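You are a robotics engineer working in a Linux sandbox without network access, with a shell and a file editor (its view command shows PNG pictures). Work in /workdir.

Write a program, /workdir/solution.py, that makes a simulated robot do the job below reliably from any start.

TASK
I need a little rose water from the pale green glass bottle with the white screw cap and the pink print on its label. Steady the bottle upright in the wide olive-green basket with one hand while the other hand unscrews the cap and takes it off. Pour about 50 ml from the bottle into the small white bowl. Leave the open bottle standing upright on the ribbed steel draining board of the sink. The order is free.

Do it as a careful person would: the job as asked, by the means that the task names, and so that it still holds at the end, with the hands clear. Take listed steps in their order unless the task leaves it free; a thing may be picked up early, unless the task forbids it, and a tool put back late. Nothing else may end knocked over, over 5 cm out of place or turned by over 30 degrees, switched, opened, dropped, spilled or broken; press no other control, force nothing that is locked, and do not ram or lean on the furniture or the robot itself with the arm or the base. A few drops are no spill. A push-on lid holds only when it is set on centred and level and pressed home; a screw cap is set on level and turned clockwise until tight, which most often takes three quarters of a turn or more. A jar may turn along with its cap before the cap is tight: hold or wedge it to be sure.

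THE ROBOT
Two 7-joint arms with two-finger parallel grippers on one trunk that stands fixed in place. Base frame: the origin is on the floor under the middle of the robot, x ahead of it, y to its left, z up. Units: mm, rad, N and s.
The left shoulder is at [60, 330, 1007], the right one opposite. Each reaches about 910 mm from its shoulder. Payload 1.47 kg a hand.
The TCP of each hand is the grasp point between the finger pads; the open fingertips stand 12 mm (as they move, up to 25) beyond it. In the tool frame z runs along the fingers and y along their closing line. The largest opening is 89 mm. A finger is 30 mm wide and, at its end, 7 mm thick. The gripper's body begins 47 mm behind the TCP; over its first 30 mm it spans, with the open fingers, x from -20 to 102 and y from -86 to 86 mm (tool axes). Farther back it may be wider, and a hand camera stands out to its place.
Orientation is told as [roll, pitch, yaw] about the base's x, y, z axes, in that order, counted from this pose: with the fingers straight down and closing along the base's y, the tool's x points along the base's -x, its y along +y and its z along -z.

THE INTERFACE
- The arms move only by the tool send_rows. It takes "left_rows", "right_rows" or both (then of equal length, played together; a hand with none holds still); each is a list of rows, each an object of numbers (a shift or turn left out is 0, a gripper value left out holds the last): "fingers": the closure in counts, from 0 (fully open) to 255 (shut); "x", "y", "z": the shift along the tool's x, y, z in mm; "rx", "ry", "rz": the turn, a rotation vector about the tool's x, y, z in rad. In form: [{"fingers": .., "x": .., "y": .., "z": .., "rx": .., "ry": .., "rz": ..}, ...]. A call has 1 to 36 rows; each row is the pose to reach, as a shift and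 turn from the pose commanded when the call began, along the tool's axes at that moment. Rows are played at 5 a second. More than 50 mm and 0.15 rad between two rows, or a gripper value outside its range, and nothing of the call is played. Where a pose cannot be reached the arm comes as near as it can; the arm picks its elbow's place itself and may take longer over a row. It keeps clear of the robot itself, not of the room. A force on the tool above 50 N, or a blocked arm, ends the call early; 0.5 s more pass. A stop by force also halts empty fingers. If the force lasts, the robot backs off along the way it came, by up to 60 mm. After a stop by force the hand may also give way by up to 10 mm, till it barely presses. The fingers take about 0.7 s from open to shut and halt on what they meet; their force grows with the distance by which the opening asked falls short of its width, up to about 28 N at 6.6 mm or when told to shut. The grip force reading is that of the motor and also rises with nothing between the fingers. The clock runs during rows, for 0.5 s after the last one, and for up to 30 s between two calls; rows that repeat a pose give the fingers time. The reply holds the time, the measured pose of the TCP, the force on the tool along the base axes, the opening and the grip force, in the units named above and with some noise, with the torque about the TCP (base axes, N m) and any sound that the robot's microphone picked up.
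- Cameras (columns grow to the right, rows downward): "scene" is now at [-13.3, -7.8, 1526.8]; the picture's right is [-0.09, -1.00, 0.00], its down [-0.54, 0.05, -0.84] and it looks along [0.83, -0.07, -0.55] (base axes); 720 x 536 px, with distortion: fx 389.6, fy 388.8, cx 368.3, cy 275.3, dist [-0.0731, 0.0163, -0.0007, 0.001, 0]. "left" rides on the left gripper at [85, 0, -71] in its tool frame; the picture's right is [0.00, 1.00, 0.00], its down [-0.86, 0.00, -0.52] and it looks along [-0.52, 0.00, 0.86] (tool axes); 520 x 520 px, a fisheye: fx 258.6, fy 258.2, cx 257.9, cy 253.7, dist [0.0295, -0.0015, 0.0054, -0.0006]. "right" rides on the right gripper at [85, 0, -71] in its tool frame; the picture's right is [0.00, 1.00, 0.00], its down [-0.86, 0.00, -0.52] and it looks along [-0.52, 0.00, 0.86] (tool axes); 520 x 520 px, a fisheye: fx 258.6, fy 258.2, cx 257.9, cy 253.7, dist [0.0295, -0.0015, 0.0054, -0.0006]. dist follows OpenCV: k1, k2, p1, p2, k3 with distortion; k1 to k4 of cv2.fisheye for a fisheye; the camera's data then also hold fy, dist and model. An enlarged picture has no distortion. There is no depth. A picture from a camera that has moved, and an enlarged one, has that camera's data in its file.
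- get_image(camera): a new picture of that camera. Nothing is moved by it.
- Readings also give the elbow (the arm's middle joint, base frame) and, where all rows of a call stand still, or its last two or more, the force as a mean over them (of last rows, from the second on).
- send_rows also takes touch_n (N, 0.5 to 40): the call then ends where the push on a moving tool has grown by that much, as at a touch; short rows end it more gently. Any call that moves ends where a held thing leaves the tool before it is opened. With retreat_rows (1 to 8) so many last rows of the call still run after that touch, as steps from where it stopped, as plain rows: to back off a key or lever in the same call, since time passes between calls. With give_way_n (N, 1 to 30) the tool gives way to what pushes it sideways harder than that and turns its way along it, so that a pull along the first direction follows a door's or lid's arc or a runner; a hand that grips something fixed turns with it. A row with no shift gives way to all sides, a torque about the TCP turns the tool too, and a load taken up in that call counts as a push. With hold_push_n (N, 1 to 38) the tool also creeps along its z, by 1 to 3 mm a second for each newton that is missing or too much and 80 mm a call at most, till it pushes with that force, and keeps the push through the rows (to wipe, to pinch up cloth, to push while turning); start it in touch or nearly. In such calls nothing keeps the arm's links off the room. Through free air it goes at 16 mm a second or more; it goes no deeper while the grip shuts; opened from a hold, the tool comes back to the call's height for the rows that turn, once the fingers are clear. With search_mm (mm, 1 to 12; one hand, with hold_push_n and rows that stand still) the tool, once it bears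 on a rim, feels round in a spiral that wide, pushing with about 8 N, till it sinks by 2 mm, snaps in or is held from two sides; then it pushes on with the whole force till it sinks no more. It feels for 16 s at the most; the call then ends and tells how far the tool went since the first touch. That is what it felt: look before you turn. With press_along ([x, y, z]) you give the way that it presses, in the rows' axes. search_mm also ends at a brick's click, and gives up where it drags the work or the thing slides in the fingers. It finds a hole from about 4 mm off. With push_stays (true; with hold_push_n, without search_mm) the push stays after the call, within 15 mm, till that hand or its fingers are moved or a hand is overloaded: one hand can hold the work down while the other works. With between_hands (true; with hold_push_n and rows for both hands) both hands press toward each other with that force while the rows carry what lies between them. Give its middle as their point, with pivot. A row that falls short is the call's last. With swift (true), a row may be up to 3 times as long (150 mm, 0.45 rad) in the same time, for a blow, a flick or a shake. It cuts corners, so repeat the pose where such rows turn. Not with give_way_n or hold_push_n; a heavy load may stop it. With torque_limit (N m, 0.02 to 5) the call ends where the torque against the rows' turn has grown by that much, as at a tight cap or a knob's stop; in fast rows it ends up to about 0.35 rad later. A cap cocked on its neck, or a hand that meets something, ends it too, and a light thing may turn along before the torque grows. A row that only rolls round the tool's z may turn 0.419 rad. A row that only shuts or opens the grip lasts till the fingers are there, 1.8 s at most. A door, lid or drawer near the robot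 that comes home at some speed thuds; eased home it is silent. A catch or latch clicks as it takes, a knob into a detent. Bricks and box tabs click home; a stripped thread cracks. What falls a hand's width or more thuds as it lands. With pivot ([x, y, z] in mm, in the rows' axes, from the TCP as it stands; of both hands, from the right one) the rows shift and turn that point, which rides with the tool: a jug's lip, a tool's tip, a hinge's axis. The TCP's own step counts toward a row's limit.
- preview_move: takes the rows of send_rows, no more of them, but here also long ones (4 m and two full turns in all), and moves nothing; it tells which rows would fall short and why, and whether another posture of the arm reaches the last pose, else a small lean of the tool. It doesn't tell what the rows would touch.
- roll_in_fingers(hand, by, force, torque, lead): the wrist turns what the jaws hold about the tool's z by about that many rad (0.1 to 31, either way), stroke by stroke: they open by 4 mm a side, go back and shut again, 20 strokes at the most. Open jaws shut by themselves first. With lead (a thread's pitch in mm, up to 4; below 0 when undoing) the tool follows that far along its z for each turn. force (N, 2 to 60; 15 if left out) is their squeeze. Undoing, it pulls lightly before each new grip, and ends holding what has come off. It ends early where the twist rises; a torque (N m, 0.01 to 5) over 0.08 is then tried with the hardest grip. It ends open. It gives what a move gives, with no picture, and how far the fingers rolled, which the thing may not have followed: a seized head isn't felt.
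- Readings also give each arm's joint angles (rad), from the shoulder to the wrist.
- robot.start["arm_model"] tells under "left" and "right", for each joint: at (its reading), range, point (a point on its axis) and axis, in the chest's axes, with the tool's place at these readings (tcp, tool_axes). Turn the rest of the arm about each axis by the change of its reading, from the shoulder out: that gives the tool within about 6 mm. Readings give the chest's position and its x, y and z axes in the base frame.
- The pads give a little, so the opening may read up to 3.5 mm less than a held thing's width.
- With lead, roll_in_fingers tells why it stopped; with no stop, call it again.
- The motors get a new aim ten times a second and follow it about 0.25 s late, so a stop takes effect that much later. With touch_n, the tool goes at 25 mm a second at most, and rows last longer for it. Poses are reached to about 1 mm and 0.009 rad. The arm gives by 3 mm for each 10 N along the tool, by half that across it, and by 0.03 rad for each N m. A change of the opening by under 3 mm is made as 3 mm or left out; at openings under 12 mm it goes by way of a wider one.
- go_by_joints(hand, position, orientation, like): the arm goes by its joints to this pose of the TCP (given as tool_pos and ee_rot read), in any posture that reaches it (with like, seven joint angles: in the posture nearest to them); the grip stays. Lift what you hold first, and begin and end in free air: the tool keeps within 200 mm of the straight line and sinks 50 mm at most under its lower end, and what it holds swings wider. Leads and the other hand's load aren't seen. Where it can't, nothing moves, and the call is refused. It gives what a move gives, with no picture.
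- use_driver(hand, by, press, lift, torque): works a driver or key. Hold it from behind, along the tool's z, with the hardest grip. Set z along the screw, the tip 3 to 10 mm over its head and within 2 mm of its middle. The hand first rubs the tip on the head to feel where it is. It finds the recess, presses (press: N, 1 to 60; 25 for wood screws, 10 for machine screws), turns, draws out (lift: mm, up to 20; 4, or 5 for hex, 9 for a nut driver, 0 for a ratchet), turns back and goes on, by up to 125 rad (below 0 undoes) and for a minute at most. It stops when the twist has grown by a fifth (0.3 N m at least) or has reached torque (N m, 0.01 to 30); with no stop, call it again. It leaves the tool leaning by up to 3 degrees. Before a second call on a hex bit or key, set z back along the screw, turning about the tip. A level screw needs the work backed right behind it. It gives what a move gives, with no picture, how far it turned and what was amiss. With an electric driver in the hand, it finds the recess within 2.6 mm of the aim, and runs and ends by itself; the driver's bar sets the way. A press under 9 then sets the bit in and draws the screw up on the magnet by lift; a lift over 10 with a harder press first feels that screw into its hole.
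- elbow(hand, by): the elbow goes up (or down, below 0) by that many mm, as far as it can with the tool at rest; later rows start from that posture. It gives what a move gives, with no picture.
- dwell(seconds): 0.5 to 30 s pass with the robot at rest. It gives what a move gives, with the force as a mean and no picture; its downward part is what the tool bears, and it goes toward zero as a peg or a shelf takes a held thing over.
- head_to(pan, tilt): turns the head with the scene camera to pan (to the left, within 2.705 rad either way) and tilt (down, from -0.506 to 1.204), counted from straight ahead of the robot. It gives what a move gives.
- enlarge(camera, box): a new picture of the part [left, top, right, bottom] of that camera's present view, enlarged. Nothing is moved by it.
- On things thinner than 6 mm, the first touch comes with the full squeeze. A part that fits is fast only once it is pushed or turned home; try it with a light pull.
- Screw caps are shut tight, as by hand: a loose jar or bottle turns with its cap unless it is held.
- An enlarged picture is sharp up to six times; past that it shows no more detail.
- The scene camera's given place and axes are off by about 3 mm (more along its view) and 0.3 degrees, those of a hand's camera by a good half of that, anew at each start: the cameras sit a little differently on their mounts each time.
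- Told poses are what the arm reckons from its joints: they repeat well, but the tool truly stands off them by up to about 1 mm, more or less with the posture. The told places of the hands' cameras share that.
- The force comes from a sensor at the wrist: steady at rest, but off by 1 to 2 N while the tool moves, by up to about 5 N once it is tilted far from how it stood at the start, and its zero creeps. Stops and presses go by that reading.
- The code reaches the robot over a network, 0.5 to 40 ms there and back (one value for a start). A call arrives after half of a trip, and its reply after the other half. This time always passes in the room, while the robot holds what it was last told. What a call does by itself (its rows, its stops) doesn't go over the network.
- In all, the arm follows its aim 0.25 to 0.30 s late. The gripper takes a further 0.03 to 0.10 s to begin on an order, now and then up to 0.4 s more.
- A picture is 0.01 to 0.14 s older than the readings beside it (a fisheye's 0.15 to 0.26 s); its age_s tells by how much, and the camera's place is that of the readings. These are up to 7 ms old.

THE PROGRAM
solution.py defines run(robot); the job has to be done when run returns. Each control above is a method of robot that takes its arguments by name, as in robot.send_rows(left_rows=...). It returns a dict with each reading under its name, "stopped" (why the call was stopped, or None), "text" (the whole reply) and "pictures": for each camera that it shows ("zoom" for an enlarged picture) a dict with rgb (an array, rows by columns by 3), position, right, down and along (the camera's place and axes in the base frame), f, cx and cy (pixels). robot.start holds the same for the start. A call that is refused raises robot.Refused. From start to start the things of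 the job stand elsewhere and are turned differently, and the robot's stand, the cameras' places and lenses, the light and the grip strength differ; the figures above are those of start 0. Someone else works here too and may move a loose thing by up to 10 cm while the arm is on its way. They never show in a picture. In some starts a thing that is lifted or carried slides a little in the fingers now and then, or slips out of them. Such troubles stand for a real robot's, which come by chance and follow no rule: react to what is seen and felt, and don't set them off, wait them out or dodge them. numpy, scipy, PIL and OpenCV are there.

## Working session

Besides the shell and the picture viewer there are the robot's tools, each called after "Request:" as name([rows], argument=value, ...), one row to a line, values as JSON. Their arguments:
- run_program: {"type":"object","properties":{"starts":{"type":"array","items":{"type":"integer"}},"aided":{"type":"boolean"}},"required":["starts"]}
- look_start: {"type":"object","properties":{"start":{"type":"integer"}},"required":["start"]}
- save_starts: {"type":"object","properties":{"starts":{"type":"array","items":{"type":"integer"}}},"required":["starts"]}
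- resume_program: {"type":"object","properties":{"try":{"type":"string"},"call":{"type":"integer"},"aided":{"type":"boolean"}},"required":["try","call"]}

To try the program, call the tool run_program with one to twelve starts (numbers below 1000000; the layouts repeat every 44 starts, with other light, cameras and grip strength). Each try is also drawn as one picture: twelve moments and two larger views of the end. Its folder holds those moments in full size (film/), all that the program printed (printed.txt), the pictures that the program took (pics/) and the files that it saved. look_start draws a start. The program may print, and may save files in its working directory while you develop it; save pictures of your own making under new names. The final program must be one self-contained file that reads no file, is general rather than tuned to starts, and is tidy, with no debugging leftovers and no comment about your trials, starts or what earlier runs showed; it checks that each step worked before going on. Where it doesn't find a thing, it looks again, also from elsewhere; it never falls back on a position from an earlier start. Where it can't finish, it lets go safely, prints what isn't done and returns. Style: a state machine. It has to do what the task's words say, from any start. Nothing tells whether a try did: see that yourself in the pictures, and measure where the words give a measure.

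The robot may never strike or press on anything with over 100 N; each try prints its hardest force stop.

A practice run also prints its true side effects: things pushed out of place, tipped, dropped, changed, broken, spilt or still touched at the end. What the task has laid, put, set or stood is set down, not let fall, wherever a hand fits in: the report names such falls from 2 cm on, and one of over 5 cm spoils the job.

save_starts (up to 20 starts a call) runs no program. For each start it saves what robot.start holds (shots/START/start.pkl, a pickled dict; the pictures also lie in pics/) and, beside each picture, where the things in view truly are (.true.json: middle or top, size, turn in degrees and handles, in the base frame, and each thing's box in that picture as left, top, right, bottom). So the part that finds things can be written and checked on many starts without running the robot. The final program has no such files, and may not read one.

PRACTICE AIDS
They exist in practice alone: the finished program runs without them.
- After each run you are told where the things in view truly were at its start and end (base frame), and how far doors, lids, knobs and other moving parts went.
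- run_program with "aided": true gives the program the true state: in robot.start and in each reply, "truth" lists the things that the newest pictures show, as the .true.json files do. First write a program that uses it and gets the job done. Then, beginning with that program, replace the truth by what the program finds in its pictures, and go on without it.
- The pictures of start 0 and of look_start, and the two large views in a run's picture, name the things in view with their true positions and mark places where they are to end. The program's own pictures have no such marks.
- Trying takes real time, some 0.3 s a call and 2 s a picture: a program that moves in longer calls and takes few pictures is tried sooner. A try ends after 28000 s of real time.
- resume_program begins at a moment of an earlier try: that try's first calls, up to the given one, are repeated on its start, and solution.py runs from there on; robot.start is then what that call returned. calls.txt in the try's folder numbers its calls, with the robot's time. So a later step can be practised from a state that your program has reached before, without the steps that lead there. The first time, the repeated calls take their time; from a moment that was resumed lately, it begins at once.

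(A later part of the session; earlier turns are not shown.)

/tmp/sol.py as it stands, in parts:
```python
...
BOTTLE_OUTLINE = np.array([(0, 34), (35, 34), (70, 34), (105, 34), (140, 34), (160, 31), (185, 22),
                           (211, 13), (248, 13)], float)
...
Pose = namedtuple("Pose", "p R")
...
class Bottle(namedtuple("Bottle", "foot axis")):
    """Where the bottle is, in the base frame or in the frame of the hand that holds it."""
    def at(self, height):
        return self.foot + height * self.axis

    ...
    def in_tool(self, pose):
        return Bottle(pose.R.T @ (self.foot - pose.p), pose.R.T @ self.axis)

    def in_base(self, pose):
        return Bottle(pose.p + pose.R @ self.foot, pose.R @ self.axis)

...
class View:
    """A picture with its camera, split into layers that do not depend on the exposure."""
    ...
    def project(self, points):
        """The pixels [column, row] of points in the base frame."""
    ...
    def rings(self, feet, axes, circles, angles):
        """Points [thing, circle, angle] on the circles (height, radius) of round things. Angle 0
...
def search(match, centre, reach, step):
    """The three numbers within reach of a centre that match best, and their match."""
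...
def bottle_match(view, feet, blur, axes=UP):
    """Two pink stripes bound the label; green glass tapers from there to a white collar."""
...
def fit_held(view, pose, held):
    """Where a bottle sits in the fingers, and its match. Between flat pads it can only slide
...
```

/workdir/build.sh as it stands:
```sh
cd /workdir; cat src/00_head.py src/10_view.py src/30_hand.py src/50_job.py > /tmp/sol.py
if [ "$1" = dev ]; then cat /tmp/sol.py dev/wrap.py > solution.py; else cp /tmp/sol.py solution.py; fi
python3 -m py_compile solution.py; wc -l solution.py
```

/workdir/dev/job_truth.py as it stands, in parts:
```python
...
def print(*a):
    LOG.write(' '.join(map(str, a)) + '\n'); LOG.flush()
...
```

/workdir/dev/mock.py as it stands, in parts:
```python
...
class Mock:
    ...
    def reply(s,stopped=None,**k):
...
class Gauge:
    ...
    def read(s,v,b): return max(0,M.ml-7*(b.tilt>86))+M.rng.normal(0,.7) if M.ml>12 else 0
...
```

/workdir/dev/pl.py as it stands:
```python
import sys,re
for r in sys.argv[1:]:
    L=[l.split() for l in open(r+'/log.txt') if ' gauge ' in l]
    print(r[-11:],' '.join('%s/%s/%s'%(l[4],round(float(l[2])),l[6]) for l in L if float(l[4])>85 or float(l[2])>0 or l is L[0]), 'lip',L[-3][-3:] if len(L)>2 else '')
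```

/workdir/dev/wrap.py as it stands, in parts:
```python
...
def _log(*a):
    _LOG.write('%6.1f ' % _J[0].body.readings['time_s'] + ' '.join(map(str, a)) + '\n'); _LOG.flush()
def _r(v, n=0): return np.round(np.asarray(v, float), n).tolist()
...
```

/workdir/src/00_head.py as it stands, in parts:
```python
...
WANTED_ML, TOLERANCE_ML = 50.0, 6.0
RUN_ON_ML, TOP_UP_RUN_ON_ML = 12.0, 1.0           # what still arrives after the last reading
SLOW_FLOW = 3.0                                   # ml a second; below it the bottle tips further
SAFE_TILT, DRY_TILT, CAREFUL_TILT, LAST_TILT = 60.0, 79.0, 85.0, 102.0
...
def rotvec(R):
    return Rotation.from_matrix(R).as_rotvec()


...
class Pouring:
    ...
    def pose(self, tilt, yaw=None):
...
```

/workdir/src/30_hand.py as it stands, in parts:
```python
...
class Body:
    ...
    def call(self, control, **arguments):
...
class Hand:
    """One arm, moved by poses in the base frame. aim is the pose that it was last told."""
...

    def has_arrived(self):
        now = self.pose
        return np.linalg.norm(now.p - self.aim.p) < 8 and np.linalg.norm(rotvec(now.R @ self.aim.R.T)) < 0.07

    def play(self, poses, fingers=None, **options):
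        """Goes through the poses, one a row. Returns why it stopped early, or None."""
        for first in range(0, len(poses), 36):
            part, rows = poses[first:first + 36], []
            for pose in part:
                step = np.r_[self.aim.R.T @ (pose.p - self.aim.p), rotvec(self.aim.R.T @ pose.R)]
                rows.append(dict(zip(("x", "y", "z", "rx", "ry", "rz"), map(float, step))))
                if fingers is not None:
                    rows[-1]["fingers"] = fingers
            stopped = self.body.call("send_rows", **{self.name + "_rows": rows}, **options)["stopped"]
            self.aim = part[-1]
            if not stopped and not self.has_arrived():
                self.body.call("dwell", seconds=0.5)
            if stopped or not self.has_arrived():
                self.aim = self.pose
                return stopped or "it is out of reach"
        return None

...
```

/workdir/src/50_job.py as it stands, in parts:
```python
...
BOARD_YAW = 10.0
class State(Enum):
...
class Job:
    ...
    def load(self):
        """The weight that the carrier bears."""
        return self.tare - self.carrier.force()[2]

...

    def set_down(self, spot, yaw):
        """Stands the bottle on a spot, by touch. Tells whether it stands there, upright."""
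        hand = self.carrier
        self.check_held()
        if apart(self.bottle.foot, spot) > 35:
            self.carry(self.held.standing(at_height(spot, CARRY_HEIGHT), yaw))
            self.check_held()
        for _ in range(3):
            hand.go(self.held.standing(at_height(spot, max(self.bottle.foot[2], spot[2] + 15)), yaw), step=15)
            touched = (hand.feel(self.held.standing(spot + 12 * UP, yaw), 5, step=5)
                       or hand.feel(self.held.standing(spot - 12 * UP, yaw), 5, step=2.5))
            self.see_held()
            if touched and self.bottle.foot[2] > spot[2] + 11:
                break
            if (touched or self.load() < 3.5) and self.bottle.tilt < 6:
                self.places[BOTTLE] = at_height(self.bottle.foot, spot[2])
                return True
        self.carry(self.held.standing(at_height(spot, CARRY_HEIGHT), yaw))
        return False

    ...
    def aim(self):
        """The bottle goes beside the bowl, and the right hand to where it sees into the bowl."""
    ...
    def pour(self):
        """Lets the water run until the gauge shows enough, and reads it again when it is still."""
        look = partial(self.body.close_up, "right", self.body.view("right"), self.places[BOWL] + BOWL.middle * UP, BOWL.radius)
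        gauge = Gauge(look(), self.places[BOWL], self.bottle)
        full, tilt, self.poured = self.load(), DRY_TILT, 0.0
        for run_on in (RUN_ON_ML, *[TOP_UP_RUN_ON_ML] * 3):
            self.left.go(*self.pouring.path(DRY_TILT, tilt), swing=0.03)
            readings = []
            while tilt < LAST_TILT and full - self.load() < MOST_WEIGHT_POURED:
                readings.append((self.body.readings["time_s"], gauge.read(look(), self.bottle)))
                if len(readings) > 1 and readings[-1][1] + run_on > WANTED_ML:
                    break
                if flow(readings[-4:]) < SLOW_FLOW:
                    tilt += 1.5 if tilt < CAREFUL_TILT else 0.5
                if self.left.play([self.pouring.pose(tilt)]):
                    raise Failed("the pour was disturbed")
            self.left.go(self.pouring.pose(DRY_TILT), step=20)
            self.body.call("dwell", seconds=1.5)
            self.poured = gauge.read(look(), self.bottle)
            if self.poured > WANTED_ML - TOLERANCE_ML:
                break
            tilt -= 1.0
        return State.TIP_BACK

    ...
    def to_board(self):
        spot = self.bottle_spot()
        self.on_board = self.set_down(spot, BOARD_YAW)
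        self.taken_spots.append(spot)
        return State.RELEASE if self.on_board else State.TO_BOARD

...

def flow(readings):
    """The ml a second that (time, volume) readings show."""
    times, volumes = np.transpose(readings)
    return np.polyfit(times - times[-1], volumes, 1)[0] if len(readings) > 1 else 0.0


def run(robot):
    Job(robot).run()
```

```bash
cd /workdir; cat > dev/hq.py <<'EOF'
import pickle,sys
H=pickle.load(open(sys.argv[1]+'/H.pkl','rb')); h=sys.argv[2]; tags=sys.argv[3].split(','); n=int(sys.argv[4]) if len(sys.argv)>4 else 99
for i,E in enumerate(H):
    e=E['r']
    if E['tag'] in tags and h+'_tool_pos' in e and n>0:
        n-=1; print(i+1,E['t'],E['control'],e[h+'_tool_pos'],e[h+'_ee_rot'],'q',[round(x,2) for x in e[h+'_joint angles']],'el',[round(x) for x in e[h+'_elbow']],'F',e[h+'_contact_force'],{k[:60]:str(v)[:90] for k,v in e.items() if not k.startswith(('left_','right_','chest','head','time_s','left j','right j')) and v})
EOF
for s in 25 62 67 44 65; do echo $s; python3 dev/hq.py runs/021_start$s left lift,aim 5 | tail -4; done
```

```text
25
55 92.6 send_rows [813.5, -9.5, 1136.2] [0.012, 1.295, 2.587] q [0.15, 0.71, 0.48, 1.29, 0.39, -0.11, -0.69] el [281, 273, 1198] F [0.9, -1.3, -9.3] {}
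60 97.1 send_rows [612.7, 216.9, 1145.0] [0.042, 1.32, 2.323] q [-1.57, 0.95, 1.89, 2.3, 0.14, 0.11, -1.05] el [110, 558, 1191] F [0.5, -1.8, -9.8] {}
61 98.1 dwell [612.3, 217.0, 1145.5] [0.045, 1.32, 2.324] q [-1.57, 0.95, 1.9, 2.3, 0.14, 0.11, -1.05] el [110, 558, 1191] F [0.7, -1.3, -9.6] {}
62 99.0 send_rows [608.0, 218.8, 1135.5] [-0.004, 1.353, 2.286] q [-1.57, 1.0, 1.88, 2.35, 0.12, 0.04, -1.09] el [111, 568, 1178] F [0.5, -1.0, -9.3] {}
62
51 87.9 send_rows [812.0, -58.0, 1135.6] [0.003, 1.295, 2.531] q [0.28, 0.79, 0.39, 1.15, 0.36, -0.05, -0.63] el [287, 245, 1180] F [0.9, 0.9, -8.4] {}
56 92.7 send_rows [624.4, 128.1, 1145.1] [0.04, 1.323, 2.323] q [-1.31, 0.83, 1.81, 2.26, 0.09, -0.09, -0.92] el [163, 518, 1213] F [0.7, 1.3, -8.1] {}
57 93.7 dwell [624.2, 127.8, 1145.3] [0.038, 1.323, 2.323] q [-1.31, 0.83, 1.81, 2.26, 0.09, -0.09, -0.92] el [163, 518, 1213] F [0.5, 1.0, -8.0] {}
58 94.5 send_rows [620.0, 128.6, 1138.1] [-0.009, 1.355, 2.276] q [-1.3, 0.88, 1.8, 2.3, 0.07, -0.14, -0.95] el [168, 527, 1202] F [0.1, 0.8, -8.0] {}
67
50 84.8 send_rows [811.9, -58.3, 1136.5] [0.007, 1.292, 2.534] q [0.29, 0.78, 0.37, 1.15, 0.37, -0.04, -0.63] el [286, 243, 1180] F [-1.1, 0.2, -8.8] {}
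55 89.6 send_rows [656.4, 155.4, 1141.7] [0.038, 1.323, 2.332] q [-1.27, 0.87, 1.74, 2.16, 0.11, -0.02, -0.99] el [175, 523, 1203] F [-0.8, 0.3, -8.5] {}
56 90.6 dwell [655.5, 154.1, 1141.8] [0.035, 1.323, 2.33] q [-1.27, 0.87, 1.74, 2.16, 0.11, -0.02, -0.99] el [175, 522, 1203] F [-0.9, 0.3, -8.5] {}
57 91.3 send_rows [653.8, 157.1, 1133.1] [0.03, 1.351, 2.309] q [-1.26, 0.93, 1.73, 2.19, 0.08, -0.05, -1.03] el [179, 534, 1188] F [-1.1, -0.1, -8.5] {}
44
50 85.3 send_rows [756.6, -59.5, 1135.4] [0.005, 1.302, 2.498] q [0.11, 0.63, 0.62, 1.47, 0.4, -0.2, -0.73] el [263, 277, 1218] F [0.1, -0.2, -9.8] {}
55 90.3 send_rows [629.5, 173.3, 1142.0] [0.028, 1.33, 2.318] q [-1.4, 0.92, 1.8, 2.27, -0.04, -0.01, -0.87] el [149, 544, 1193] F [0.2, -0.1, -9.6] {}
56 93.0 send_rows [629.8, 173.0, 1142.1] [0.028, 1.33, 2.318] q [-1.4, 0.92, 1.8, 2.27, -0.04, -0.01, -0.87] el [150, 544, 1193] F [0.1, -0.1, -9.6] {}
147 165.6 send_rows [558.7, 85.4, 1178.6] [0.0, 1.305, 2.491] q [-1.76, 0.45, 2.29, 2.44, 0.1, -0.29, -0.43] el [81, 432, 1286] F [0.1, -0.2, -0.6] {}
65
50 84.1 send_rows [759.5, -57.0, 1135.0] [0.007, 1.3, 2.505] q [0.11, 0.64, 0.6, 1.47, 0.36, -0.19, -0.69] el [264, 277, 1217] F [-0.1, 0.8, -7.2] {}
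55 88.8 send_rows [574.0, 108.5, 1140.1] [0.011, 1.334, 2.304] q [-1.42, 0.8, 1.9, 2.44, -0.07, -0.21, -0.7] el [139, 518, 1224] F [-0.2, 1.0, -7.3] {}
56 90.9 send_rows [574.5, 108.9, 1140.3] [0.011, 1.334, 2.302] q [-1.42, 0.8, 1.9, 2.44, -0.07, -0.21, -0.7] el [139, 518, 1224] F [-0.1, 1.3, -7.2] {}
143 156.6 send_rows [564.1, 86.7, 1179.2] [0.007, 1.307, 2.498] q [-1.74, 0.44, 2.25, 2.42, 0.04, -0.29, -0.38] el [85, 430, 1286] F [-0.4, 0.8, 2.3] {}
```

```bash
cd /workdir; sed -i 's/if float(l\[4\])>85 or float(l\[2\])>0 or l is L\[0\]/if float(l[2])>0/' dev/pl.py; python3 dev/pl.py runs/021_start{8,64,65,66,70,73,74,75,44}; for s in 8 64 75; do grep 'STATE\|STOP' runs/021_start$s/log.txt | awk '{printf "%s ",$3}'; echo; done; grep -h ' held ' runs/021*/log.txt | awk '{print $3, $6, $8}' | awk '($2>119||$2<105)' | head -40 | column -c 200
```

```text
/021_start8 91.9/6/9.70 92.7/14/9.30 92.7/27/9.20 92.7/33/9.10 92.7/38/9.10 92.7/44/9.10 79.2/53/9.40 lip ['[-9.0,', '-4.0,', '103.0]']
021_start64 91.8/11/9.00 91.7/18/9.00 91.8/23/8.80 91.8/28/8.80 91.8/31/8.90 91.8/36/8.90 91.8/40/8.80 79.1/46/8.70 lip ['[-9.0,', '-2.0,', '104.0]']
021_start65 91.1/2/9.50 91.8/11/9.50 91.8/24/9.30 91.8/29/9.30 91.8/32/9.20 91.8/38/9.20 79.5/47/9.10 lip ['[-8.0,', '-5.0,', '108.0]']
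021_start66 92.7/8/9.40 92.7/13/9.40 92.7/15/9.60 92.7/22/9.40 92.7/23/9.20 92.7/26/9.20 92.7/29/9.20 92.7/30/9.30 92.7/33/9.20 92.7/35/9.10 93.3/38/9.10 93.2/44/8.90 79.4/51/9.00 lip ['[-8.0,', '-6.0,', '108.0]']
021_start70 91.5/2/9.00 91.8/14/9.00 91.8/22/8.90 91.8/25/8.80 91.8/29/8.80 91.8/34/8.70 91.8/35/8.60 91.8/42/8.60 79.9/51/8.60 lip ['[-10.0,', '-2.0,', '106.0]']
021_start73 91.3/7/8.20 91.8/17/8.20 91.8/28/8.20 91.8/34/8.00 91.8/36/8.00 91.8/44/8.00 79.8/52/7.80 lip ['[-10.0,', '-3.0,', '106.0]']
021_start74 91.2/8/10.10 91.2/14/10.10 91.2/22/9.80 91.2/27/9.90 91.2/29/9.60 91.2/31/9.90 91.2/37/9.90 91.2/35/9.70 91.2/42/9.80 80.2/49/9.60 lip ['[-9.0,', '-4.0,', '107.0]']
021_start75 92.4/6/9.60 93.0/19/9.00 93.0/29/9.00 93.0/36/9.00 93.0/44/8.80 79.4/57/8.70 lip ['[-8.0,', '-6.0,', '108.0]']
021_start44 92.5/18/9.60 92.5/24/9.40 92.5/29/9.40 92.5/28/9.30 92.5/39/9.30 79.4/47/9.10 lip ['[-9.0,', '-4.0,', '109.0]']
survey grasp unscrew lay_cap lift to_basket release grasp lift call release grasp lift aim tip pour tip_back to_basket release grasp lift to_board release check 
survey grasp unscrew lay_cap lift call release grasp lift aim tip pour tip_back to_basket release grasp lift to_board release check 
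survey grasp unscrew lay_cap lift aim tip pour tip_back to_basket release grasp lift call release grasp lift to_board release check bash: column: command not found
```

```bash
cd /workdir; python3 - <<'EOF'
def sub(f,a,b,n=1):
    s=open(f).read(); assert s.count(a)==n,(f,a,s.count(a)); open(f,'w').write(s.replace(a,b))
h='src/00_head.py'; j='src/50_job.py'; k='src/30_hand.py'
sub(k,"""            stopped = self.body.call("send_rows", **{self.name + "_rows": rows}, **options)["stopped"]
            self.aim = part[-1]
            if not stopped and not self.has_arrived():
                self.body.call("dwell", seconds=0.5)
            if stopped or not self.has_arrived():
                self.aim = self.pose
                return stopped or "it is out of reach"
""","""            reply = self.body.call("send_rows", **{self.name + "_rows": rows}, **options)
            fell_short = "out of reach" in reply["text"]
            self.aim = self.pose if reply["stopped"] or fell_short else part[-1]
            if reply["stopped"] or not (self.is_near(part[-1], 8) if fell_short else self.is_near(part[-1], 25)):
                return reply["stopped"] or "it is out of reach"
""")
sub(k,"""    def has_arrived(self):
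        now = self.pose
        return np.linalg.norm(now.p - self.aim.p) < 8 and np.linalg.norm(rotvec(now.R @ self.aim.R.T)) < 0.07
""","""    def is_near(self, pose, distance):
        \"\"\"Whether every corner of the fingers is within that distance of its place at a pose.\"\"\"
        now = self.pose
        return np.linalg.norm(now.p - pose.p) + 80 * np.linalg.norm(rotvec(now.R @ pose.R.T)) < distance
""")
sub(k,"not (self.is_near(part[-1], 8) if fell_short else self.is_near(part[-1], 25))","not self.is_near(part[-1], 12 if fell_short else 30)")
sub(h,"RUN_ON_ML, TOP_UP_RUN_ON_ML = 12.0, 1.0           # what still arrives after the last reading\n","RUN_ON_ML, STOP_LAG = 7.5, 1.0                    # after a reading, so much and so long it runs on\n")
sub(j,"(RUN_ON_ML, *[TOP_UP_RUN_ON_ML] * 3)","(RUN_ON_ML, 0, 0, 0)")
sub(j,"""                if len(readings) > 1 and readings[-1][1] + run_on > WANTED_ML:
                    break
                if flow(readings[-4:]) < SLOW_FLOW:
""","""                flow = slope(readings[-4:])
                if len(readings) > 1 and readings[-1][1] + run_on + STOP_LAG * flow > WANTED_ML:
                    break
                if flow < SLOW_FLOW:
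""")
sub(j,"def flow(readings):","def slope(readings):")
sub('dev/wrap.py',"def run(robot):","""_play = Hand.play
def _lplay(self, poses, *a, **k):
    r = _play(self, poses, *a, **k); e = self.pose.p - poses[-1].p
    if not r and np.linalg.norm(e) > 5: _log('   off', self.name, _r(e), '%.3f' % np.linalg.norm(rotvec(self.pose.R @ poses[-1].R.T)), _J[0].state.value)
    return r
Hand.play = _lplay
def run(robot):""")
EOF
sh build.sh dev; python3 dev/mock.py | grep -v '{} \[\]\|held unseen' | cut -c1-200; for s in runs/02[01]*; do echo -n "${s:5} "; grep 'STATE\|STOP' $s/log.txt | awk '{printf "%s ",substr($3,1,4)}' | sed 's/surv gras unsc lay_ lift/../; s/aim tip pour tip_ to_b rele gras lift/P/; s/to_b rele chec/E/'; echo; done;  grep -h ' held ' runs/021*/log.txt | awk '($6>119||$6<105){printf "%s %s %s; ", $3, $6, $8}'
```

```text
980 solution.py
    survey grasp unscrew lay_cap lift aim tip pour tip_back to_basket release grasp lift to_board release check
{'q2l': (0.39, 'grasp', 9), '-jumpl': (-0.28, 'release', 27), 'liml': (0.34, 'pour', 19), 'sparel': (21.55, 'tip', 28), 'hands': (13.7, 'unscrew', 29), 'topl': (1.13, 'to_basket', 3), '-gripoff': (-2.
020_start1 .. P E 
020_start10 .. to_b rele gras lift P E 
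020_start11 .. P to_b rele gras lift call rele gras lift to_b to_b E 
020_start13 .. P E 
020_start14 .. P E 
020_start15 .. P E 
020_start16 .. P E 
020_start17 .. P E 
020_start19 .. call rele gras lift P E 
020_start25 .. aim tip_ rele 
020_start28 .. P E 
020_start8 .. to_b rele gras lift aim tip tip_ 
021_start25 .. aim tip_ rele 
021_start44 .. P E 
021_start62 .. aim tip_ rele 
021_start64 .. call rele gras lift P E 
021_start65 .. P E 
021_start66 .. P E 
021_start67 .. aim tip_ rele 
021_start70 .. P E 
021_start73 .. P E 
021_start74 .. P E 
021_start75 .. P call rele gras lift E 
021_start8 .. to_b rele gras lift call rele gras lift P E 
call in 7; 023_unscrew_right_z 122.9 1.7; 052_lift_right_z 120.4 1.1; 129_to_basket_right_z 120.1 1.1; 134_to_basket_right_z 124.4 0.4; 132_to_basket_right_z 120.0 0.5; call in 7; 052_lift_right_z 150.7 0.6; 056_to_basket_right_z 150.4 0.7; 061_to_basket_right_z 152.0 0.4; call in 9; 164_to_basket_right_z 122.7 3.5; 167_to_basket_right_z 122.4 1.8; 172_to_basket_right_z 125.8 3.4; 200_to_board_left_z 119.3 1.5; 
```

```bash
cd /workdir; sed -i 's/standing(spot - 12 \* UP, yaw)/standing(spot - 20 * UP, yaw)/' src/50_job.py; sh build.sh dev; python3 - <<'EOF'
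import re,glob,numpy as np,collections
for f in sorted(glob.glob('runs/02[01]*/log.txt')):
    D=collections.defaultdict(list)
    for l in open(f):
        m=re.search(r'held \d+_(\S+?)(_z)? .* q (\S+) .*err \(\[(\S+), (\S+), (\S+)\]',l)
        if m: D[m[1]].append([float(m[i]) for i in (4,5,6)])
    w={k:np.array(v)[np.argmax(np.linalg.norm(v,axis=1))].astype(int).tolist() for k,v in D.items() if np.linalg.norm(v,axis=1).max()>5}
    if w: print(f[5:16],w)
EOF
```

```text
980 solution.py
020_start1/ {'tip_right': [5, -5, 2], 'to_basket_right': [3, -3, -5], 'to_board_left': [5, 0, -1]}
020_start19 {'unscrew_right': [2, 7, -7], 'lift_right': [1, 7, -4], 'tip_right': [-5, 6, -4], 'to_basket_right': [2, 7, -8], 'lift_left': [6, 4, 0], 'to_board_left': [9, 3, 2]}
021_start44 {'to_board_left': [-6, -1, -2]}
021_start67 {'unscrew_right': [-1, 2, 6], 'lift_right': [-1, 1, 5], 'aim_right': [-1, 2, 6]}
021_start70 {'to_board_left': [3, 0, -6]}
021_start74 {'unscrew_right': [2, -1, -10], 'lift_right': [1, -1, -8], 'to_basket_right': [1, 0, -11]}
021_start8/ {'lift_left': [3, 1, -5], 'to_board_left': [3, 0, -7]}
```

```bash
cd /workdir; cat > dev/hf.py <<'EOF'
import sys,pickle,glob,importlib.util,numpy as np,cv2
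spec=importlib.util.spec_from_file_location('sol','/tmp/sol.py'); S=importlib.util.module_from_spec(spec); spec.loader.exec_module(S)
def draw(im,v,b,col):
    for h,r in [(48.5,34),(122,34),(232,15.5)]:
        P=v.rings(b.foot[None],b.axis,[(h,r)],np.linspace(-90,90,13))[0,0]
        for u in v.project(P): cv2.circle(im,tuple(int(round(x)) for x in u),1,col,-1)
    for a in (-90,90):
        for u in v.project(v.rings(b.foot[None],b.axis,[(h,np.interp(h,*S.BOTTLE_OUTLINE.T)) for h in range(140,249,9)],[a])[0,:,0]): cv2.circle(im,tuple(int(round(x)) for x in u),1,col,-1)
if __name__=='__main__':
    ims=[]
    for f in sys.argv[1:]:
        p=pickle.load(open(f,'rb')); v=S.View(p); pose=S.Pose(*p['left' if p['carrier']=='left' else 'rightp']); held=S.Bottle(*p['held'])
        b,q=S.fit_held(v,pose,held); b=b.in_base(pose); t=S.Bottle(np.array(p['allt']['bottle of rose water']['centre'])-124*S.UP,S.UP)
        im=np.ascontiguousarray(p['rgb'][:,:,::-1]); draw(im,v,b,(0,0,255)); draw(im,v,t,(0,255,0)); ims.append(cv2.resize(im,(int(im.shape[1]*560/im.shape[0]),560)))
        print(f,q,b.at(124)-t.at(124),'true in tool',t.in_tool(pose),S.bottle_match(v,t.foot[None],.5))
    cv2.imwrite('/tmp/hf.png',np.hstack(ims))
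EOF
python3 dev/hf.py runs/021_start74/023_unscrew_right_z.pkl runs/020_start19/023_unscrew_right_z.pkl
```

```text
runs/021_start74/023_unscrew_right_z.pkl 0.40098403841257096 [  1.64211255  -0.68017466 -10.33841342] true in tool Bottle(foot=array([-108.78875592,    0.4832395 ,   29.51259162]), axis=array([ 9.69943863e-01,  4.86657264e-04, -2.43328307e-01])) [0.16617516]
runs/020_start19/023_unscrew_right_z.pkl 0.43493266105651857 [ 1.74058815  6.66129486 -7.33454464] true in tool Bottle(foot=array([-108.62541794,    6.1880381 ,   30.18769221]), axis=array([ 9.70669484e-01, -4.80835423e-04, -2.40417391e-01])) [0.15961291]
```

View /tmp/hf.png

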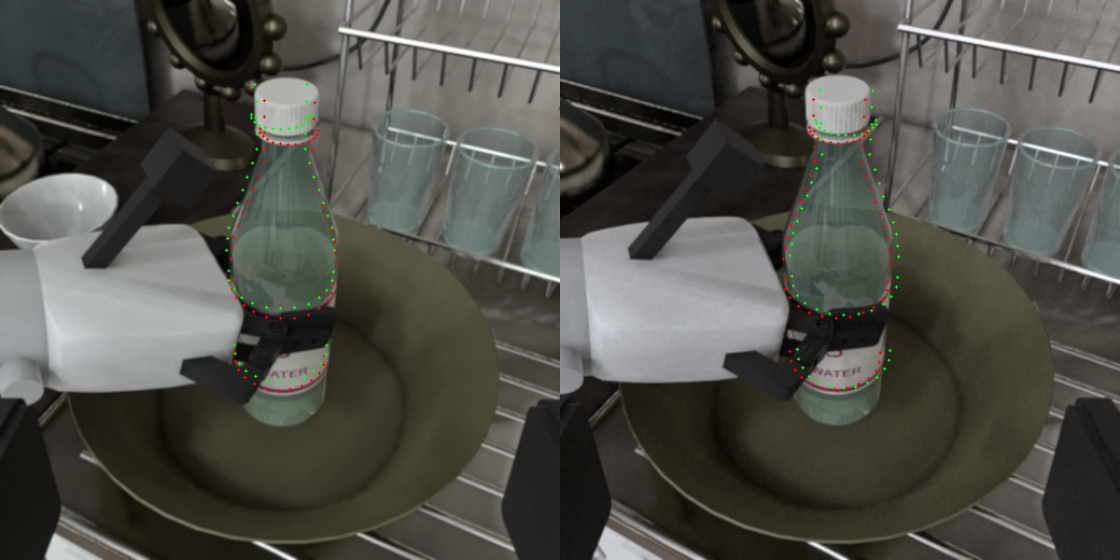

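```bash
cd /workdir; python3 - <<'EOF'
def sub(f,a,b,n=1):
    s=open(f).read(); assert s.count(a)==n,(f,a,s.count(a)); open(f,'w').write(s.replace(a,b))
j='src/50_job.py'
sub(j,'''    def set_down(self, spot, yaw):
        """Stands the bottle on a spot, by touch. Tells whether it stands there, upright."""''','''    def set_down(self, spot, yaw, too_high=25):
        """Stands the bottle on a spot, by touch. Tells whether it stands there, upright; a touch
        too high above the spot means that something is in the way."""''')
sub(j,"spot[2] + 11:","spot[2] + too_high:")
sub(j,"self.set_down(spot, BOARD_YAW)","self.set_down(spot, BOARD_YAW, too_high=3 + 8 * self.visits[State.TO_BOARD])")
EOF
sh build.sh dev; python3 dev/mock.py | grep -v '{} \[\]\|held unseen' | cut -c1-200
```

```text
981 solution.py
    survey grasp unscrew lay_cap lift aim tip pour tip_back to_basket release grasp lift to_board release check
{'q2l': (0.39, 'grasp', 9), '-jumpl': (-0.28, 'release', 27), 'liml': (0.34, 'pour', 19), 'sparel': (21.55, 'tip', 28), 'hands': (13.7, 'unscrew', 29), 'topl': (0.77, 'to_basket', 20), '-gripoff': (-2
```

Request:
run_program(starts=[25,62,67,46,47,48,49,50,51,53,56,68], aided=true)

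```text
start 25: the program ran to its end; ended at 210 s after 187 calls; force stops 0; side effects: none; picture: runs/022_start25/film.png
truly, at the start (base frame, mm): bottle of rose water middle [810.0, -10.0, 1018.0], turned -90.0 degrees; white bowl middle [707.0, 311.0, 920.0], turned -59.0 degrees; draining board top [790.0, -150.0, 890.0], turned -90.0 degrees
truly, at the end (base frame, mm): bottle of rose water middle [770.0, -252.0, 1014.0], turned -107.0 degrees; white bowl middle [707.0, 311.0, 920.0], turned -59.0 degrees; draining board top [790.0, -150.0, 890.0], turned -90.0 degrees; lid middle [855.0, -325.0, 898.0], turned 162.0 degrees; herb basket middle [810.0, -10.0, 929.0], turned -90.0 degrees; washer start key middle [650.0, -190.0, 755.0], slid to -0.0 (shut 0.0, open 3.0); programme dial middle [646.0, 40.0, 765.0], turned to 0.0 degrees (shut 0.0, open 120.0); washer power key middle [650.0, -90.0, 755.0], slid to -0.0 (shut 0.0, open 3.0); detergent drawer middle [717.0, 244.0, 763.0], slid to 0.0 (shut 0.0, open 160.0)
truly, parts that move: detergent drawer slides from 0 (shut) to 160 (open) mm: 0 at the start, 0 to 0 on the way, 0 at the end; minute timer turns from 0 (shut) to 300 (open) degrees: 0 at the start, 0 to 0 on the way, 0 at the end; washer start key slides from 0 (shut) to 3 (open) mm: -0 at the start, -0 to -0 on the way, -0 at the end; programme dial turns from 0 (shut) to 120 (open) degrees: 0 at the start, 0 to 0 on the way, 0 at the end; washer power key slides from 0 (shut) to 3 (open) mm: -0 at the start, -0 to -0 on the way, -0 at the end; back right burner knob turns from 0 (shut) to 160 (open) degrees: 0 at the start, 0 to 0 on the way, 0 at the end
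The cap is off.
The bowl holds about 46 ml.
The bottle stands on the draining board.

start 62: the program ran to its end; ended at 187 s after 168 calls; force stops 0; side effects: none; picture: runs/022_start62/film.png
truly, at the start (base frame, mm): bottle of rose water middle [810.0, -60.0, 1018.0], turned -90.0 degrees; white bowl middle [716.0, 218.0, 920.0], turned -78.0 degrees; draining board top [790.0, -200.0, 890.0], turned -90.0 degrees
truly, at the end (base frame, mm): bottle of rose water middle [768.0, -301.0, 1014.0], turned -100.0 degrees; white bowl middle [716.0, 218.0, 920.0], turned -78.0 degrees; draining board top [790.0, -200.0, 890.0], turned -90.0 degrees; lid middle [854.0, -372.0, 898.0], turned 143.0 degrees; herb basket middle [810.0, -60.0, 929.0], turned -90.0 degrees; washer start key middle [650.0, -240.0, 755.0], slid to -0.0 (shut 0.0, open 3.0); washer power key middle [650.0, -140.0, 755.0], slid to -0.0 (shut 0.0, open 3.0); programme dial middle [646.0, -10.0, 765.0], turned to 0.0 degrees (shut 0.0, open 120.0); detergent drawer middle [717.0, 194.0, 763.0], slid to 0.0 (shut 0.0, open 160.0)
truly, parts that move: detergent drawer slides from 0 (shut) to 160 (open) mm: 0 at the start, 0 to 0 on the way, 0 at the end; minute timer turns from 0 (shut) to 300 (open) degrees: 0 at the start, 0 to 0 on the way, 0 at the end; washer start key slides from 0 (shut) to 3 (open) mm: -0 at the start, -0 to -0 on the way, -0 at the end; back right burner knob turns from 0 (shut) to 160 (open) degrees: 0 at the start, 0 to 0 on the way, 0 at the end; programme dial turns from 0 (shut) to 120 (open) degrees: 0 at the start, 0 to 0 on the way, 0 at the end; washer power key slides from 0 (shut) to 3 (open) mm: -0 at the start, -0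 to -0 on the way, -0 at the end
The cap is off.
The bowl holds about 53 ml.
The bottle stands on the draining board.

start 67: the program ran to its end; ended at 185 s after 172 calls; force stops 0; side effects: none; picture: runs/022_start67/film.png
truly, at the start (base frame, mm): bottle of rose water middle [810.0, -60.0, 1018.0], turned -90.0 degrees; white bowl middle [739.0, 247.0, 920.0], turned -85.0 degrees; draining board top [790.0, -200.0, 890.0], turned -90.0 degrees
truly, at the end (base frame, mm): bottle of rose water middle [759.0, -299.0, 1014.0], turned -108.0 degrees; white bowl middle [739.0, 247.0, 920.0], turned -85.0 degrees; draining board top [790.0, -200.0, 890.0], turned -90.0 degrees; lid middle [845.0, -372.0, 898.0], turned 144.0 degrees; herb basket middle [810.0, -60.0, 929.0], turned -90.0 degrees; washer start key middle [650.0, -240.0, 755.0], slid to -0.0 (shut 0.0, open 3.0); programme dial middle [646.0, -10.0, 765.0], turned to 0.0 degrees (shut 0.0, open 120.0); washer power key middle [650.0, -140.0, 755.0], slid to -0.0 (shut 0.0, open 3.0); detergent drawer middle [717.0, 194.0, 763.0], slid to 0.0 (shut 0.0, open 160.0)
truly, parts that move: detergent drawer slides from 0 (shut) to 160 (open) mm: 0 at the start, 0 to 0 on the way, 0 at the end; minute timer turns from 0 (shut) to 300 (open) degrees: 0 at the start, 0 to 0 on the way, 0 at the end; back right burner knob turns from 0 (shut) to 160 (open) degrees: 0 at the start, 0 to 0 on the way, 0 at the end; programme dial turns from 0 (shut) to 120 (open) degrees: 0 at the start, 0 to 0 on the way, 0 at the end; washer power key slides from 0 (shut) to 3 (open) mm: -0 at the start, -0 to -0 on the way, -0 at the end; sink tap lever turns from 0 (shut) to 35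 (open) degrees: -0 at the start, -0 to -0 on the way, -0 at the end; washer start key slides from 0 (shut) to 3 (open) mm: -0 at the start, -0 to -0 on the way, -0 at the end
The cap is off.
The bowl holds about 57 ml.
The bottle stands on the draining board.

start 46: the program ran to its end; ended at 188 s after 171 calls; force stops 0; side effects: none; picture: runs/022_start46/film.png
truly, at the start (base frame, mm): bottle of rose water middle [760.0, -60.0, 1018.0], turned -90.0 degrees; white bowl middle [798.0, 231.0, 920.0], turned 129.0 degrees; draining board top [740.0, -200.0, 890.0], turned -90.0 degrees; lid middle [760.0, -60.0, 1137.0], turned -90.0 degrees
truly, at the end (base frame, mm): bottle of rose water middle [707.0, -303.0, 1014.0], turned -109.0 degrees; white bowl middle [798.0, 231.0, 920.0], turned 129.0 degrees; draining board top [740.0, -200.0, 890.0], turned -90.0 degrees; lid middle [787.0, -371.0, 898.0], turned 143.0 degrees; herb basket middle [760.0, -60.0, 929.0], turned -90.0 degrees; washer start key middle [600.0, -240.0, 755.0], slid to -0.0 (shut 0.0, open 3.0); programme dial middle [596.0, -10.0, 765.0], turned to 0.0 degrees (shut 0.0, open 120.0); washer power key middle [600.0, -140.0, 755.0], slid to -0.0 (shut 0.0, open 3.0); detergent drawer middle [667.0, 194.0, 763.0], slid to 0.0 (shut 0.0, open 160.0)
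truly, parts that move: detergent drawer slides from 0 (shut) to 160 (open) mm: 0 at the start, 0 to 0 on the way, 0 at the end; minute timer turns from 0 (shut) to 300 (open) degrees: 0 at the start, 0 to 0 on the way, 0 at the end; back right burner knob turns from 0 (shut) to 160 (open) degrees: 0 at the start, 0 to 0 on the way, 0 at the end; washer start key slides from 0 (shut) to 3 (open) mm: -0 at the start, -0 to -0 on the way, -0 at the end; washer power key slides from 0 (shut) to 3 (open) mm: -0 at the start, -0 to -0 on the way, -0 at the end; programme dial turns from 0 (shut) to 120 (open) degrees: 0 at the start, 0 to 0 on the way, 0 at the end
The cap is off.
The bowl holds about 50 ml.
The bottle stands on the draining board.

start 47: the program ran to its end; ended at 185 s after 164 calls; force stops 0; side effects: none; picture: runs/022_start47/film.png
truly, at the start (base frame, mm): bottle of rose water middle [710.0, -60.0, 1018.0], turned -90.0 degrees; white bowl middle [852.0, 247.0, 920.0], turned -99.0 degrees; draining board top [690.0, -200.0, 890.0], turned -90.0 degrees; lid middle [710.0, -60.0, 1137.0], turned -90.0 degrees
truly, at the end (base frame, mm): bottle of rose water middle [685.0, -304.0, 1014.0], turned -109.0 degrees; white bowl middle [852.0, 247.0, 920.0], turned -99.0 degrees; draining board top [690.0, -200.0, 890.0], turned -90.0 degrees; lid middle [768.0, -375.0, 898.0], turned 142.0 degrees; herb basket middle [710.0, -60.0, 929.0], turned -90.0 degrees; washer start key middle [550.0, -240.0, 755.0], slid to -0.0 (shut 0.0, open 3.0); programme dial middle [546.0, -10.0, 765.0], turned to 0.0 degrees (shut 0.0, open 120.0); washer power key middle [550.0, -140.0, 755.0], slid to -0.0 (shut 0.0, open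 3.0); tumbler middle [951.0, -307.0, 963.0], turned -26.0 degrees; detergent drawer middle [617.0, 194.0, 763.0], slid to 0.0 (shut 0.0, open 160.0); tumbler middle [950.0, -228.0, 963.0], turned -132.0 degrees
truly, parts that move: detergent drawer slides from 0 (shut) to 160 (open) mm: 0 at the start, 0 to 0 on the way, 0 at the end; minute timer turns from 0 (shut) to 300 (open) degrees: 0 at the start, 0 to 0 on the way, 0 at the end; back right burner knob turns from 0 (shut) to 160 (open) degrees: 0 at the start, 0 to 0 on the way, 0 at the end; washer start key slides from 0 (shut) to 3 (open) mm: -0 at the start, -0 to -0 on the way, -0 at the end; washer power key slides from 0 (shut) to 3 (open) mm: -0 at the start, -0 to -0 on the way, -0 at the end; programme dial turns from 0 (shut) to 120 (open) degrees: 0 at the start, 0 to 0 on the way, 0 at the end
The cap is off.
The bowl holds about 51 ml.
The bottle stands on the draining board.

start 48: the program ran to its end; ended at 182 s after 167 calls; force stops 0; side effects: none; picture: runs/022_start48/film.png
truly, at the start (base frame, mm): bottle of rose water middle [810.0, -60.0, 1018.0], turned -90.0 degrees; white bowl middle [949.0, 206.0, 920.0], turned 104.0 degrees; draining board top [790.0, -200.0, 890.0], turned -90.0 degrees
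truly, at the end (base frame, mm): bottle of rose water middle [780.0, -303.0, 1014.0], turned -98.0 degrees; white bowl middle [949.0, 206.0, 920.0], turned 104.0 degrees; draining board top [790.0, -200.0, 890.0], turned -90.0 degrees; lid middle [863.0, -376.0, 898.0], turned 143.0 degrees; herb basket middle [810.0, -60.0, 929.0], turned -90.0 degrees; programme dial middle [646.0, -10.0, 765.0], turned to 0.0 degrees (shut 0.0, open 120.0); washer power key middle [650.0, -140.0, 755.0], slid to -0.0 (shut 0.0, open 3.0); tumbler middle [1051.0, -307.0, 963.0], turned -26.0 degrees; detergent drawer middle [717.0, 194.0, 763.0], slid to 0.0 (shut 0.0, open 160.0)
truly, parts that move: detergent drawer slides from 0 (shut) to 160 (open) mm: 0 at the start, 0 to 0 on the way, 0 at the end; minute timer turns from 0 (shut) to 300 (open) degrees: 0 at the start, 0 to 0 on the way, 0 at the end; back right burner knob turns from 0 (shut) to 160 (open) degrees: 0 at the start, 0 to 0 on the way, 0 at the end; programme dial turns from 0 (shut) to 120 (open) degrees: 0 at the start, 0 to 0 on the way, 0 at the end; washer power key slides from 0 (shut) to 3 (open) mm: -0 at the start, -0 to -0 on the way, -0 at the end; sink tap lever turns from 0 (shut) to 35 (open) degrees: -0 at the start, -0 to -0 on the way, -0 at the end
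The cap is off.
The bowl holds about 48 ml.
The bottle stands on the draining board.

start 49: the program ran to its end; ended at 199 s after 179 calls; force stops 0; side effects: none; picture: runs/022_start49/film.png
truly, at the start (base frame, mm): bottle of rose water middle [710.0, -60.0, 1018.0], turned -90.0 degrees; white bowl middle [645.0, 272.0, 920.0], turned 91.0 degrees; draining board top [690.0, -200.0, 890.0], turned -90.0 degrees; lid middle [710.0, -60.0, 1137.0], turned -90.0 degrees
truly, at the end (base frame, mm): bottle of rose water middle [693.0, -305.0, 1014.0], turned -106.0 degrees; white bowl middle [645.0, 272.0, 920.0], turned 91.0 degrees; draining board top [690.0, -200.0, 890.0], turned -90.0 degrees; lid middle [775.0, -373.0, 898.0], turned 142.0 degrees; herb basket middle [710.0, -60.0, 929.0], turned -90.0 degrees; washer start key middle [550.0, -240.0, 755.0], slid to -0.0 (shut 0.0, open 3.0); programme dial middle [546.0, -10.0, 765.0], turned to 0.0 degrees (shut 0.0, open 120.0); washer power key middle [550.0, -140.0, 755.0], slid to -0.0 (shut 0.0, open 3.0); tumbler middle [951.0, -307.0, 963.0], turned -26.0 degrees; detergent drawer middle [617.0, 194.0, 763.0], slid to 0.0 (shut 0.0, open 160.0); tumbler middle [950.0, -228.0, 963.0], turned -132.0 degrees
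truly, parts that move: detergent drawer slides from 0 (shut) to 160 (open) mm: 0 at the start, 0 to 0 on the way, 0 at the end; minute timer turns from 0 (shut) to 300 (open) degrees: 0 at the start, 0 to 0 on the way, 0 at the end; back right burner knob turns from 0 (shut) to 160 (open) degrees: 0 at the start, 0 to 0 on the way, 0 at the end; washer start key slides from 0 (shut) to 3 (open) mm: -0 at the start, -0 to -0 on the way, -0 at the end; washer power key slides from 0 (shut) to 3 (open) mm: -0 at the start, -0 to -0 on the way, -0 at the end; programme dial turns from 0 (shut) to 120 (open) degrees: 0 at the start, 0 to 0 on the way, 0 at the end
The cap is off.
The bowl holds about 49 ml.
The bottle stands on the draining board.

start 50: the program ran to its end; ended at 185 s after 166 calls; force stops 0; side effects: none; picture: runs/022_start50/film.png
truly, at the start (base frame, mm): bottle of rose water middle [710.0, -10.0, 1018.0], turned -90.0 degrees; white bowl middle [879.0, 236.0, 920.0], turned -15.0 degrees; draining board top [690.0, -150.0, 890.0], turned -90.0 degrees; lid middle [710.0, -10.0, 1137.0], turned -90.0 degrees
truly, at the end (base frame, mm): bottle of rose water middle [689.0, -274.0, 1014.0], turned -115.0 degrees; white bowl middle [879.0, 236.0, 920.0], turned -15.0 degrees; draining board top [690.0, -150.0, 890.0], turned -90.0 degrees; lid middle [774.0, -345.0, 898.0], turned 139.0 degrees; herb basket middle [710.0, -10.0, 929.0], turned -90.0 degrees; washer start key middle [550.0, -190.0, 755.0], slid to -0.0 (shut 0.0, open 3.0); programme dial middle [546.0, 40.0, 765.0], turned to 0.0 degrees (shut 0.0, open 120.0); tumbler middle [951.0, -257.0, 963.0], turned -26.0 degrees; washer power key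 middle [550.0, -90.0, 755.0], slid to -0.0 (shut 0.0, open 3.0); detergent drawer middle [617.0, 244.0, 763.0], slid to 0.0 (shut 0.0, open 160.0)
truly, parts that move: detergent drawer slides from 0 (shut) to 160 (open) mm: 0 at the start, 0 to 0 on the way, 0 at the end; minute timer turns from 0 (shut) to 300 (open) degrees: 0 at the start, 0 to 0 on the way, 0 at the end; washer start key slides from 0 (shut) to 3 (open) mm: -0 at the start, -0 to -0 on the way, -0 at the end; programme dial turns from 0 (shut) to 120 (open) degrees: 0 at the start, 0 to 0 on the way, 0 at the end; washer power key slides from 0 (shut) to 3 (open) mm: -0 at the start, -0 to -0 on the way, -0 at the end
The cap is off.
The bowl holds about 51 ml.
The bottle stands on the draining board.

start 51: the program ran to its end; ended at 187 s after 166 calls; force stops 0; side effects: none; picture: runs/022_start51/film.png
truly, at the start (base frame, mm): bottle of rose water middle [760.0, -60.0, 1018.0], turned -90.0 degrees; white bowl middle [876.0, 196.0, 920.0], turned 140.0 degrees; draining board top [740.0, -200.0, 890.0], turned -90.0 degrees; lid middle [760.0, -60.0, 1137.0], turned -90.0 degrees
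truly, at the end (base frame, mm): bottle of rose water middle [711.0, -302.0, 1014.0], turned -109.0 degrees; white bowl middle [876.0, 196.0, 920.0], turned 140.0 degrees; draining board top [740.0, -200.0, 890.0], turned -90.0 degrees; lid middle [795.0, -373.0, 898.0], turned 143.0 degrees; herb basket middle [760.0, -60.0, 929.0], turned -90.0 degrees; washer start key middle [600.0, -240.0, 755.0], slid to -0.0 (shut 0.0, open 3.0); programme dial middle [596.0, -10.0, 765.0], turned to 0.0 degrees (shut 0.0, open 120.0); washer power key middle [600.0, -140.0, 755.0], slid to -0.0 (shut 0.0, open 3.0); detergent drawer middle [667.0, 194.0, 763.0], slid to 0.0 (shut 0.0, open 160.0)
truly, parts that move: detergent drawer slides from 0 (shut) to 160 (open) mm: 0 at the start, 0 to 0 on the way, 0 at the end; minute timer turns from 0 (shut) to 300 (open) degrees: 0 at the start, 0 to 0 on the way, 0 at the end; back right burner knob turns from 0 (shut) to 160 (open) degrees: 0 at the start, 0 to 0 on the way, 0 at the end; washer start key slides from 0 (shut) to 3 (open) mm: -0 at the start, -0 to -0 on the way, -0 at the end; washer power key slides from 0 (shut) to 3 (open) mm: -0 at the start, -0 to -0 on the way, -0 at the end; programme dial turns from 0 (shut) to 120 (open) degrees: 0 at the start, 0 to 0 on the way, 0 at the end
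The cap is off.
The bowl holds about 52 ml.
The bottle stands on the draining board.

start 53: the program ran to its end; ended at 218 s after 191 calls; force stops 0; side effects: none; picture: runs/022_start53/film.png
truly, at the start (base frame, mm): bottle of rose water middle [810.0, -110.0, 1018.0], turned -90.0 degrees; white bowl middle [699.0, 150.0, 920.0], turned 16.0 degrees; draining board top [790.0, -250.0, 890.0], turned -90.0 degrees
truly, at the end (base frame, mm): bottle of rose water middle [774.0, -349.0, 1014.0], turned -95.0 degrees; white bowl middle [699.0, 150.0, 920.0], turned 16.0 degrees; draining board top [790.0, -250.0, 890.0], turned -90.0 degrees; lid middle [855.0, -417.0, 898.0], turned 146.0 degrees; herb basket middle [810.0, -110.0, 929.0], turned -90.0 degrees; washer start key middle [650.0, -290.0, 755.0], slid to -0.0 (shut 0.0, open 3.0); programme dial middle [646.0, -60.0, 765.0], turned to 0.0 degrees (shut 0.0, open 120.0); washer power key middle [650.0, -190.0, 755.0], slid to -0.0 (shut 0.0, open 3.0); detergent drawer middle [717.0, 144.0, 763.0], slid to 0.0 (shut 0.0, open 160.0); tumbler middle [1051.0, -357.0, 963.0], turned -26.0 degrees
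truly, parts that move: back right burner knob turns from 0 (shut) to 160 (open) degrees: 0 at the start, 0 to 0 on the way, 0 at the end; washer start key slides from 0 (shut) to 3 (open) mm: -0 at the start, -0 to -0 on the way, -0 at the end; washer power key slides from 0 (shut) to 3 (open) mm: -0 at the start, -0 to -0 on the way, -0 at the end; programme dial turns from 0 (shut) to 120 (open) degrees: 0 at the start, 0 to 0 on the way, 0 at the end; detergent drawer slides from 0 (shut) to 160 (open) mm: 0 at the start, 0 to 0 on the way, 0 at the end; minute timer turns from 0 (shut) to 300 (open) degrees: 0 at the start, 0 to 0 on the way, 0 at the end
The cap is off.
The bowl holds about 46 ml.
The bottle stands on the draining board.

start 56: the program ran to its end; ended at 178 s after 156 calls; force stops 0; side effects: none; picture: runs/022_start56/film.png
truly, at the start (base frame, mm): bottle of rose water middle [760.0, -60.0, 1018.0], turned -90.0 degrees; white bowl middle [848.0, 186.0, 920.0], turned 83.0 degrees; draining board top [740.0, -200.0, 890.0], turned -90.0 degrees
truly, at the end (base frame, mm): bottle of rose water middle [711.0, -305.0, 1014.0], turned -109.0 degrees; white bowl middle [848.0, 186.0, 920.0], turned 83.0 degrees; draining board top [740.0, -200.0, 890.0], turned -90.0 degrees; lid middle [797.0, -377.0, 898.0], turned 143.0 degrees; herb basket middle [760.0, -60.0, 929.0], turned -90.0 degrees; washer start key middle [600.0, -240.0, 755.0], slid to -0.0 (shut 0.0, open 3.0); programme dial middle [596.0, -10.0, 765.0], turned to 0.0 degrees (shut 0.0, open 120.0); washer power key middle [600.0, -140.0, 755.0], slid to -0.0 (shut 0.0, open 3.0); detergent drawer middle [667.0, 194.0, 763.0], slid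 to 0.0 (shut 0.0, open 160.0)
truly, parts that move: detergent drawer slides from 0 (shut) to 160 (open) mm: 0 at the start, 0 to 0 on the way, 0 at the end; minute timer turns from 0 (shut) to 300 (open) degrees: 0 at the start, 0 to 0 on the way, 0 at the end; back right burner knob turns from 0 (shut) to 160 (open) degrees: 0 at the start, 0 to 0 on the way, 0 at the end; programme dial turns from 0 (shut) to 120 (open) degrees: 0 at the start, 0 to 0 on the way, 0 at the end; washer power key slides from 0 (shut) to 3 (open) mm: -0 at the start, -0 to -0 on the way, -0 at the end; sink tap lever turns from 0 (shut) to 35 (open) degrees: -0 at the start, -0 to -0 on the way, -0 at the end; washer start key slides from 0 (shut) to 3 (open) mm: -0 at the start, -0 to -0 on the way, -0 at the end
The cap is off.
The bowl holds about 46 ml.
The bottle stands on the draining board.

start 68: the program ran to its end; ended at 194 s after 163 calls; force stops 0; side effects: none; picture: runs/022_start68/film.png
truly, at the start (base frame, mm): bottle of rose water middle [810.0, -10.0, 1018.0], turned -90.0 degrees; white bowl middle [705.0, 238.0, 920.0], turned -83.0 degrees; draining board top [790.0, -150.0, 890.0], turned -90.0 degrees
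truly, at the end (base frame, mm): bottle of rose water middle [774.0, -253.0, 1014.0], turned -109.0 degrees; white bowl middle [705.0, 238.0, 920.0], turned -83.0 degrees; draining board top [790.0, -150.0, 890.0], turned -90.0 degrees; lid middle [858.0, -322.0, 898.0], turned 166.0 degrees; herb basket middle [810.0, -10.0, 929.0], turned -90.0 degrees; programme dial middle [646.0, 40.0, 765.0], turned to 0.0 degrees (shut 0.0, open 120.0); washer power key middle [650.0, -90.0, 755.0], slid to -0.0 (shut 0.0, open 3.0); tumbler middle [1051.0, -257.0, 963.0], turned -26.0 degrees; detergent drawer middle [717.0, 244.0, 763.0], slid to 0.0 (shut 0.0, open 160.0)
truly, parts that move: detergent drawer slides from 0 (shut) to 160 (open) mm: 0 at the start, 0 to 0 on the way, 0 at the end; minute timer turns from 0 (shut) to 300 (open) degrees: 0 at the start, 0 to 0 on the way, 0 at the end; programme dial turns from 0 (shut) to 120 (open) degrees: 0 at the start, 0 to 0 on the way, 0 at the end; washer power key slides from 0 (shut) to 3 (open) mm: -0 at the start, -0 to -0 on the way, -0 at the end; sink tap lever turns from 0 (shut) to 35 (open) degrees: -0 at the start, -0 to -0 on the way, -0 at the end
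The cap is off.
The bowl holds about 47 ml.
The bottle stands on the draining board.
```

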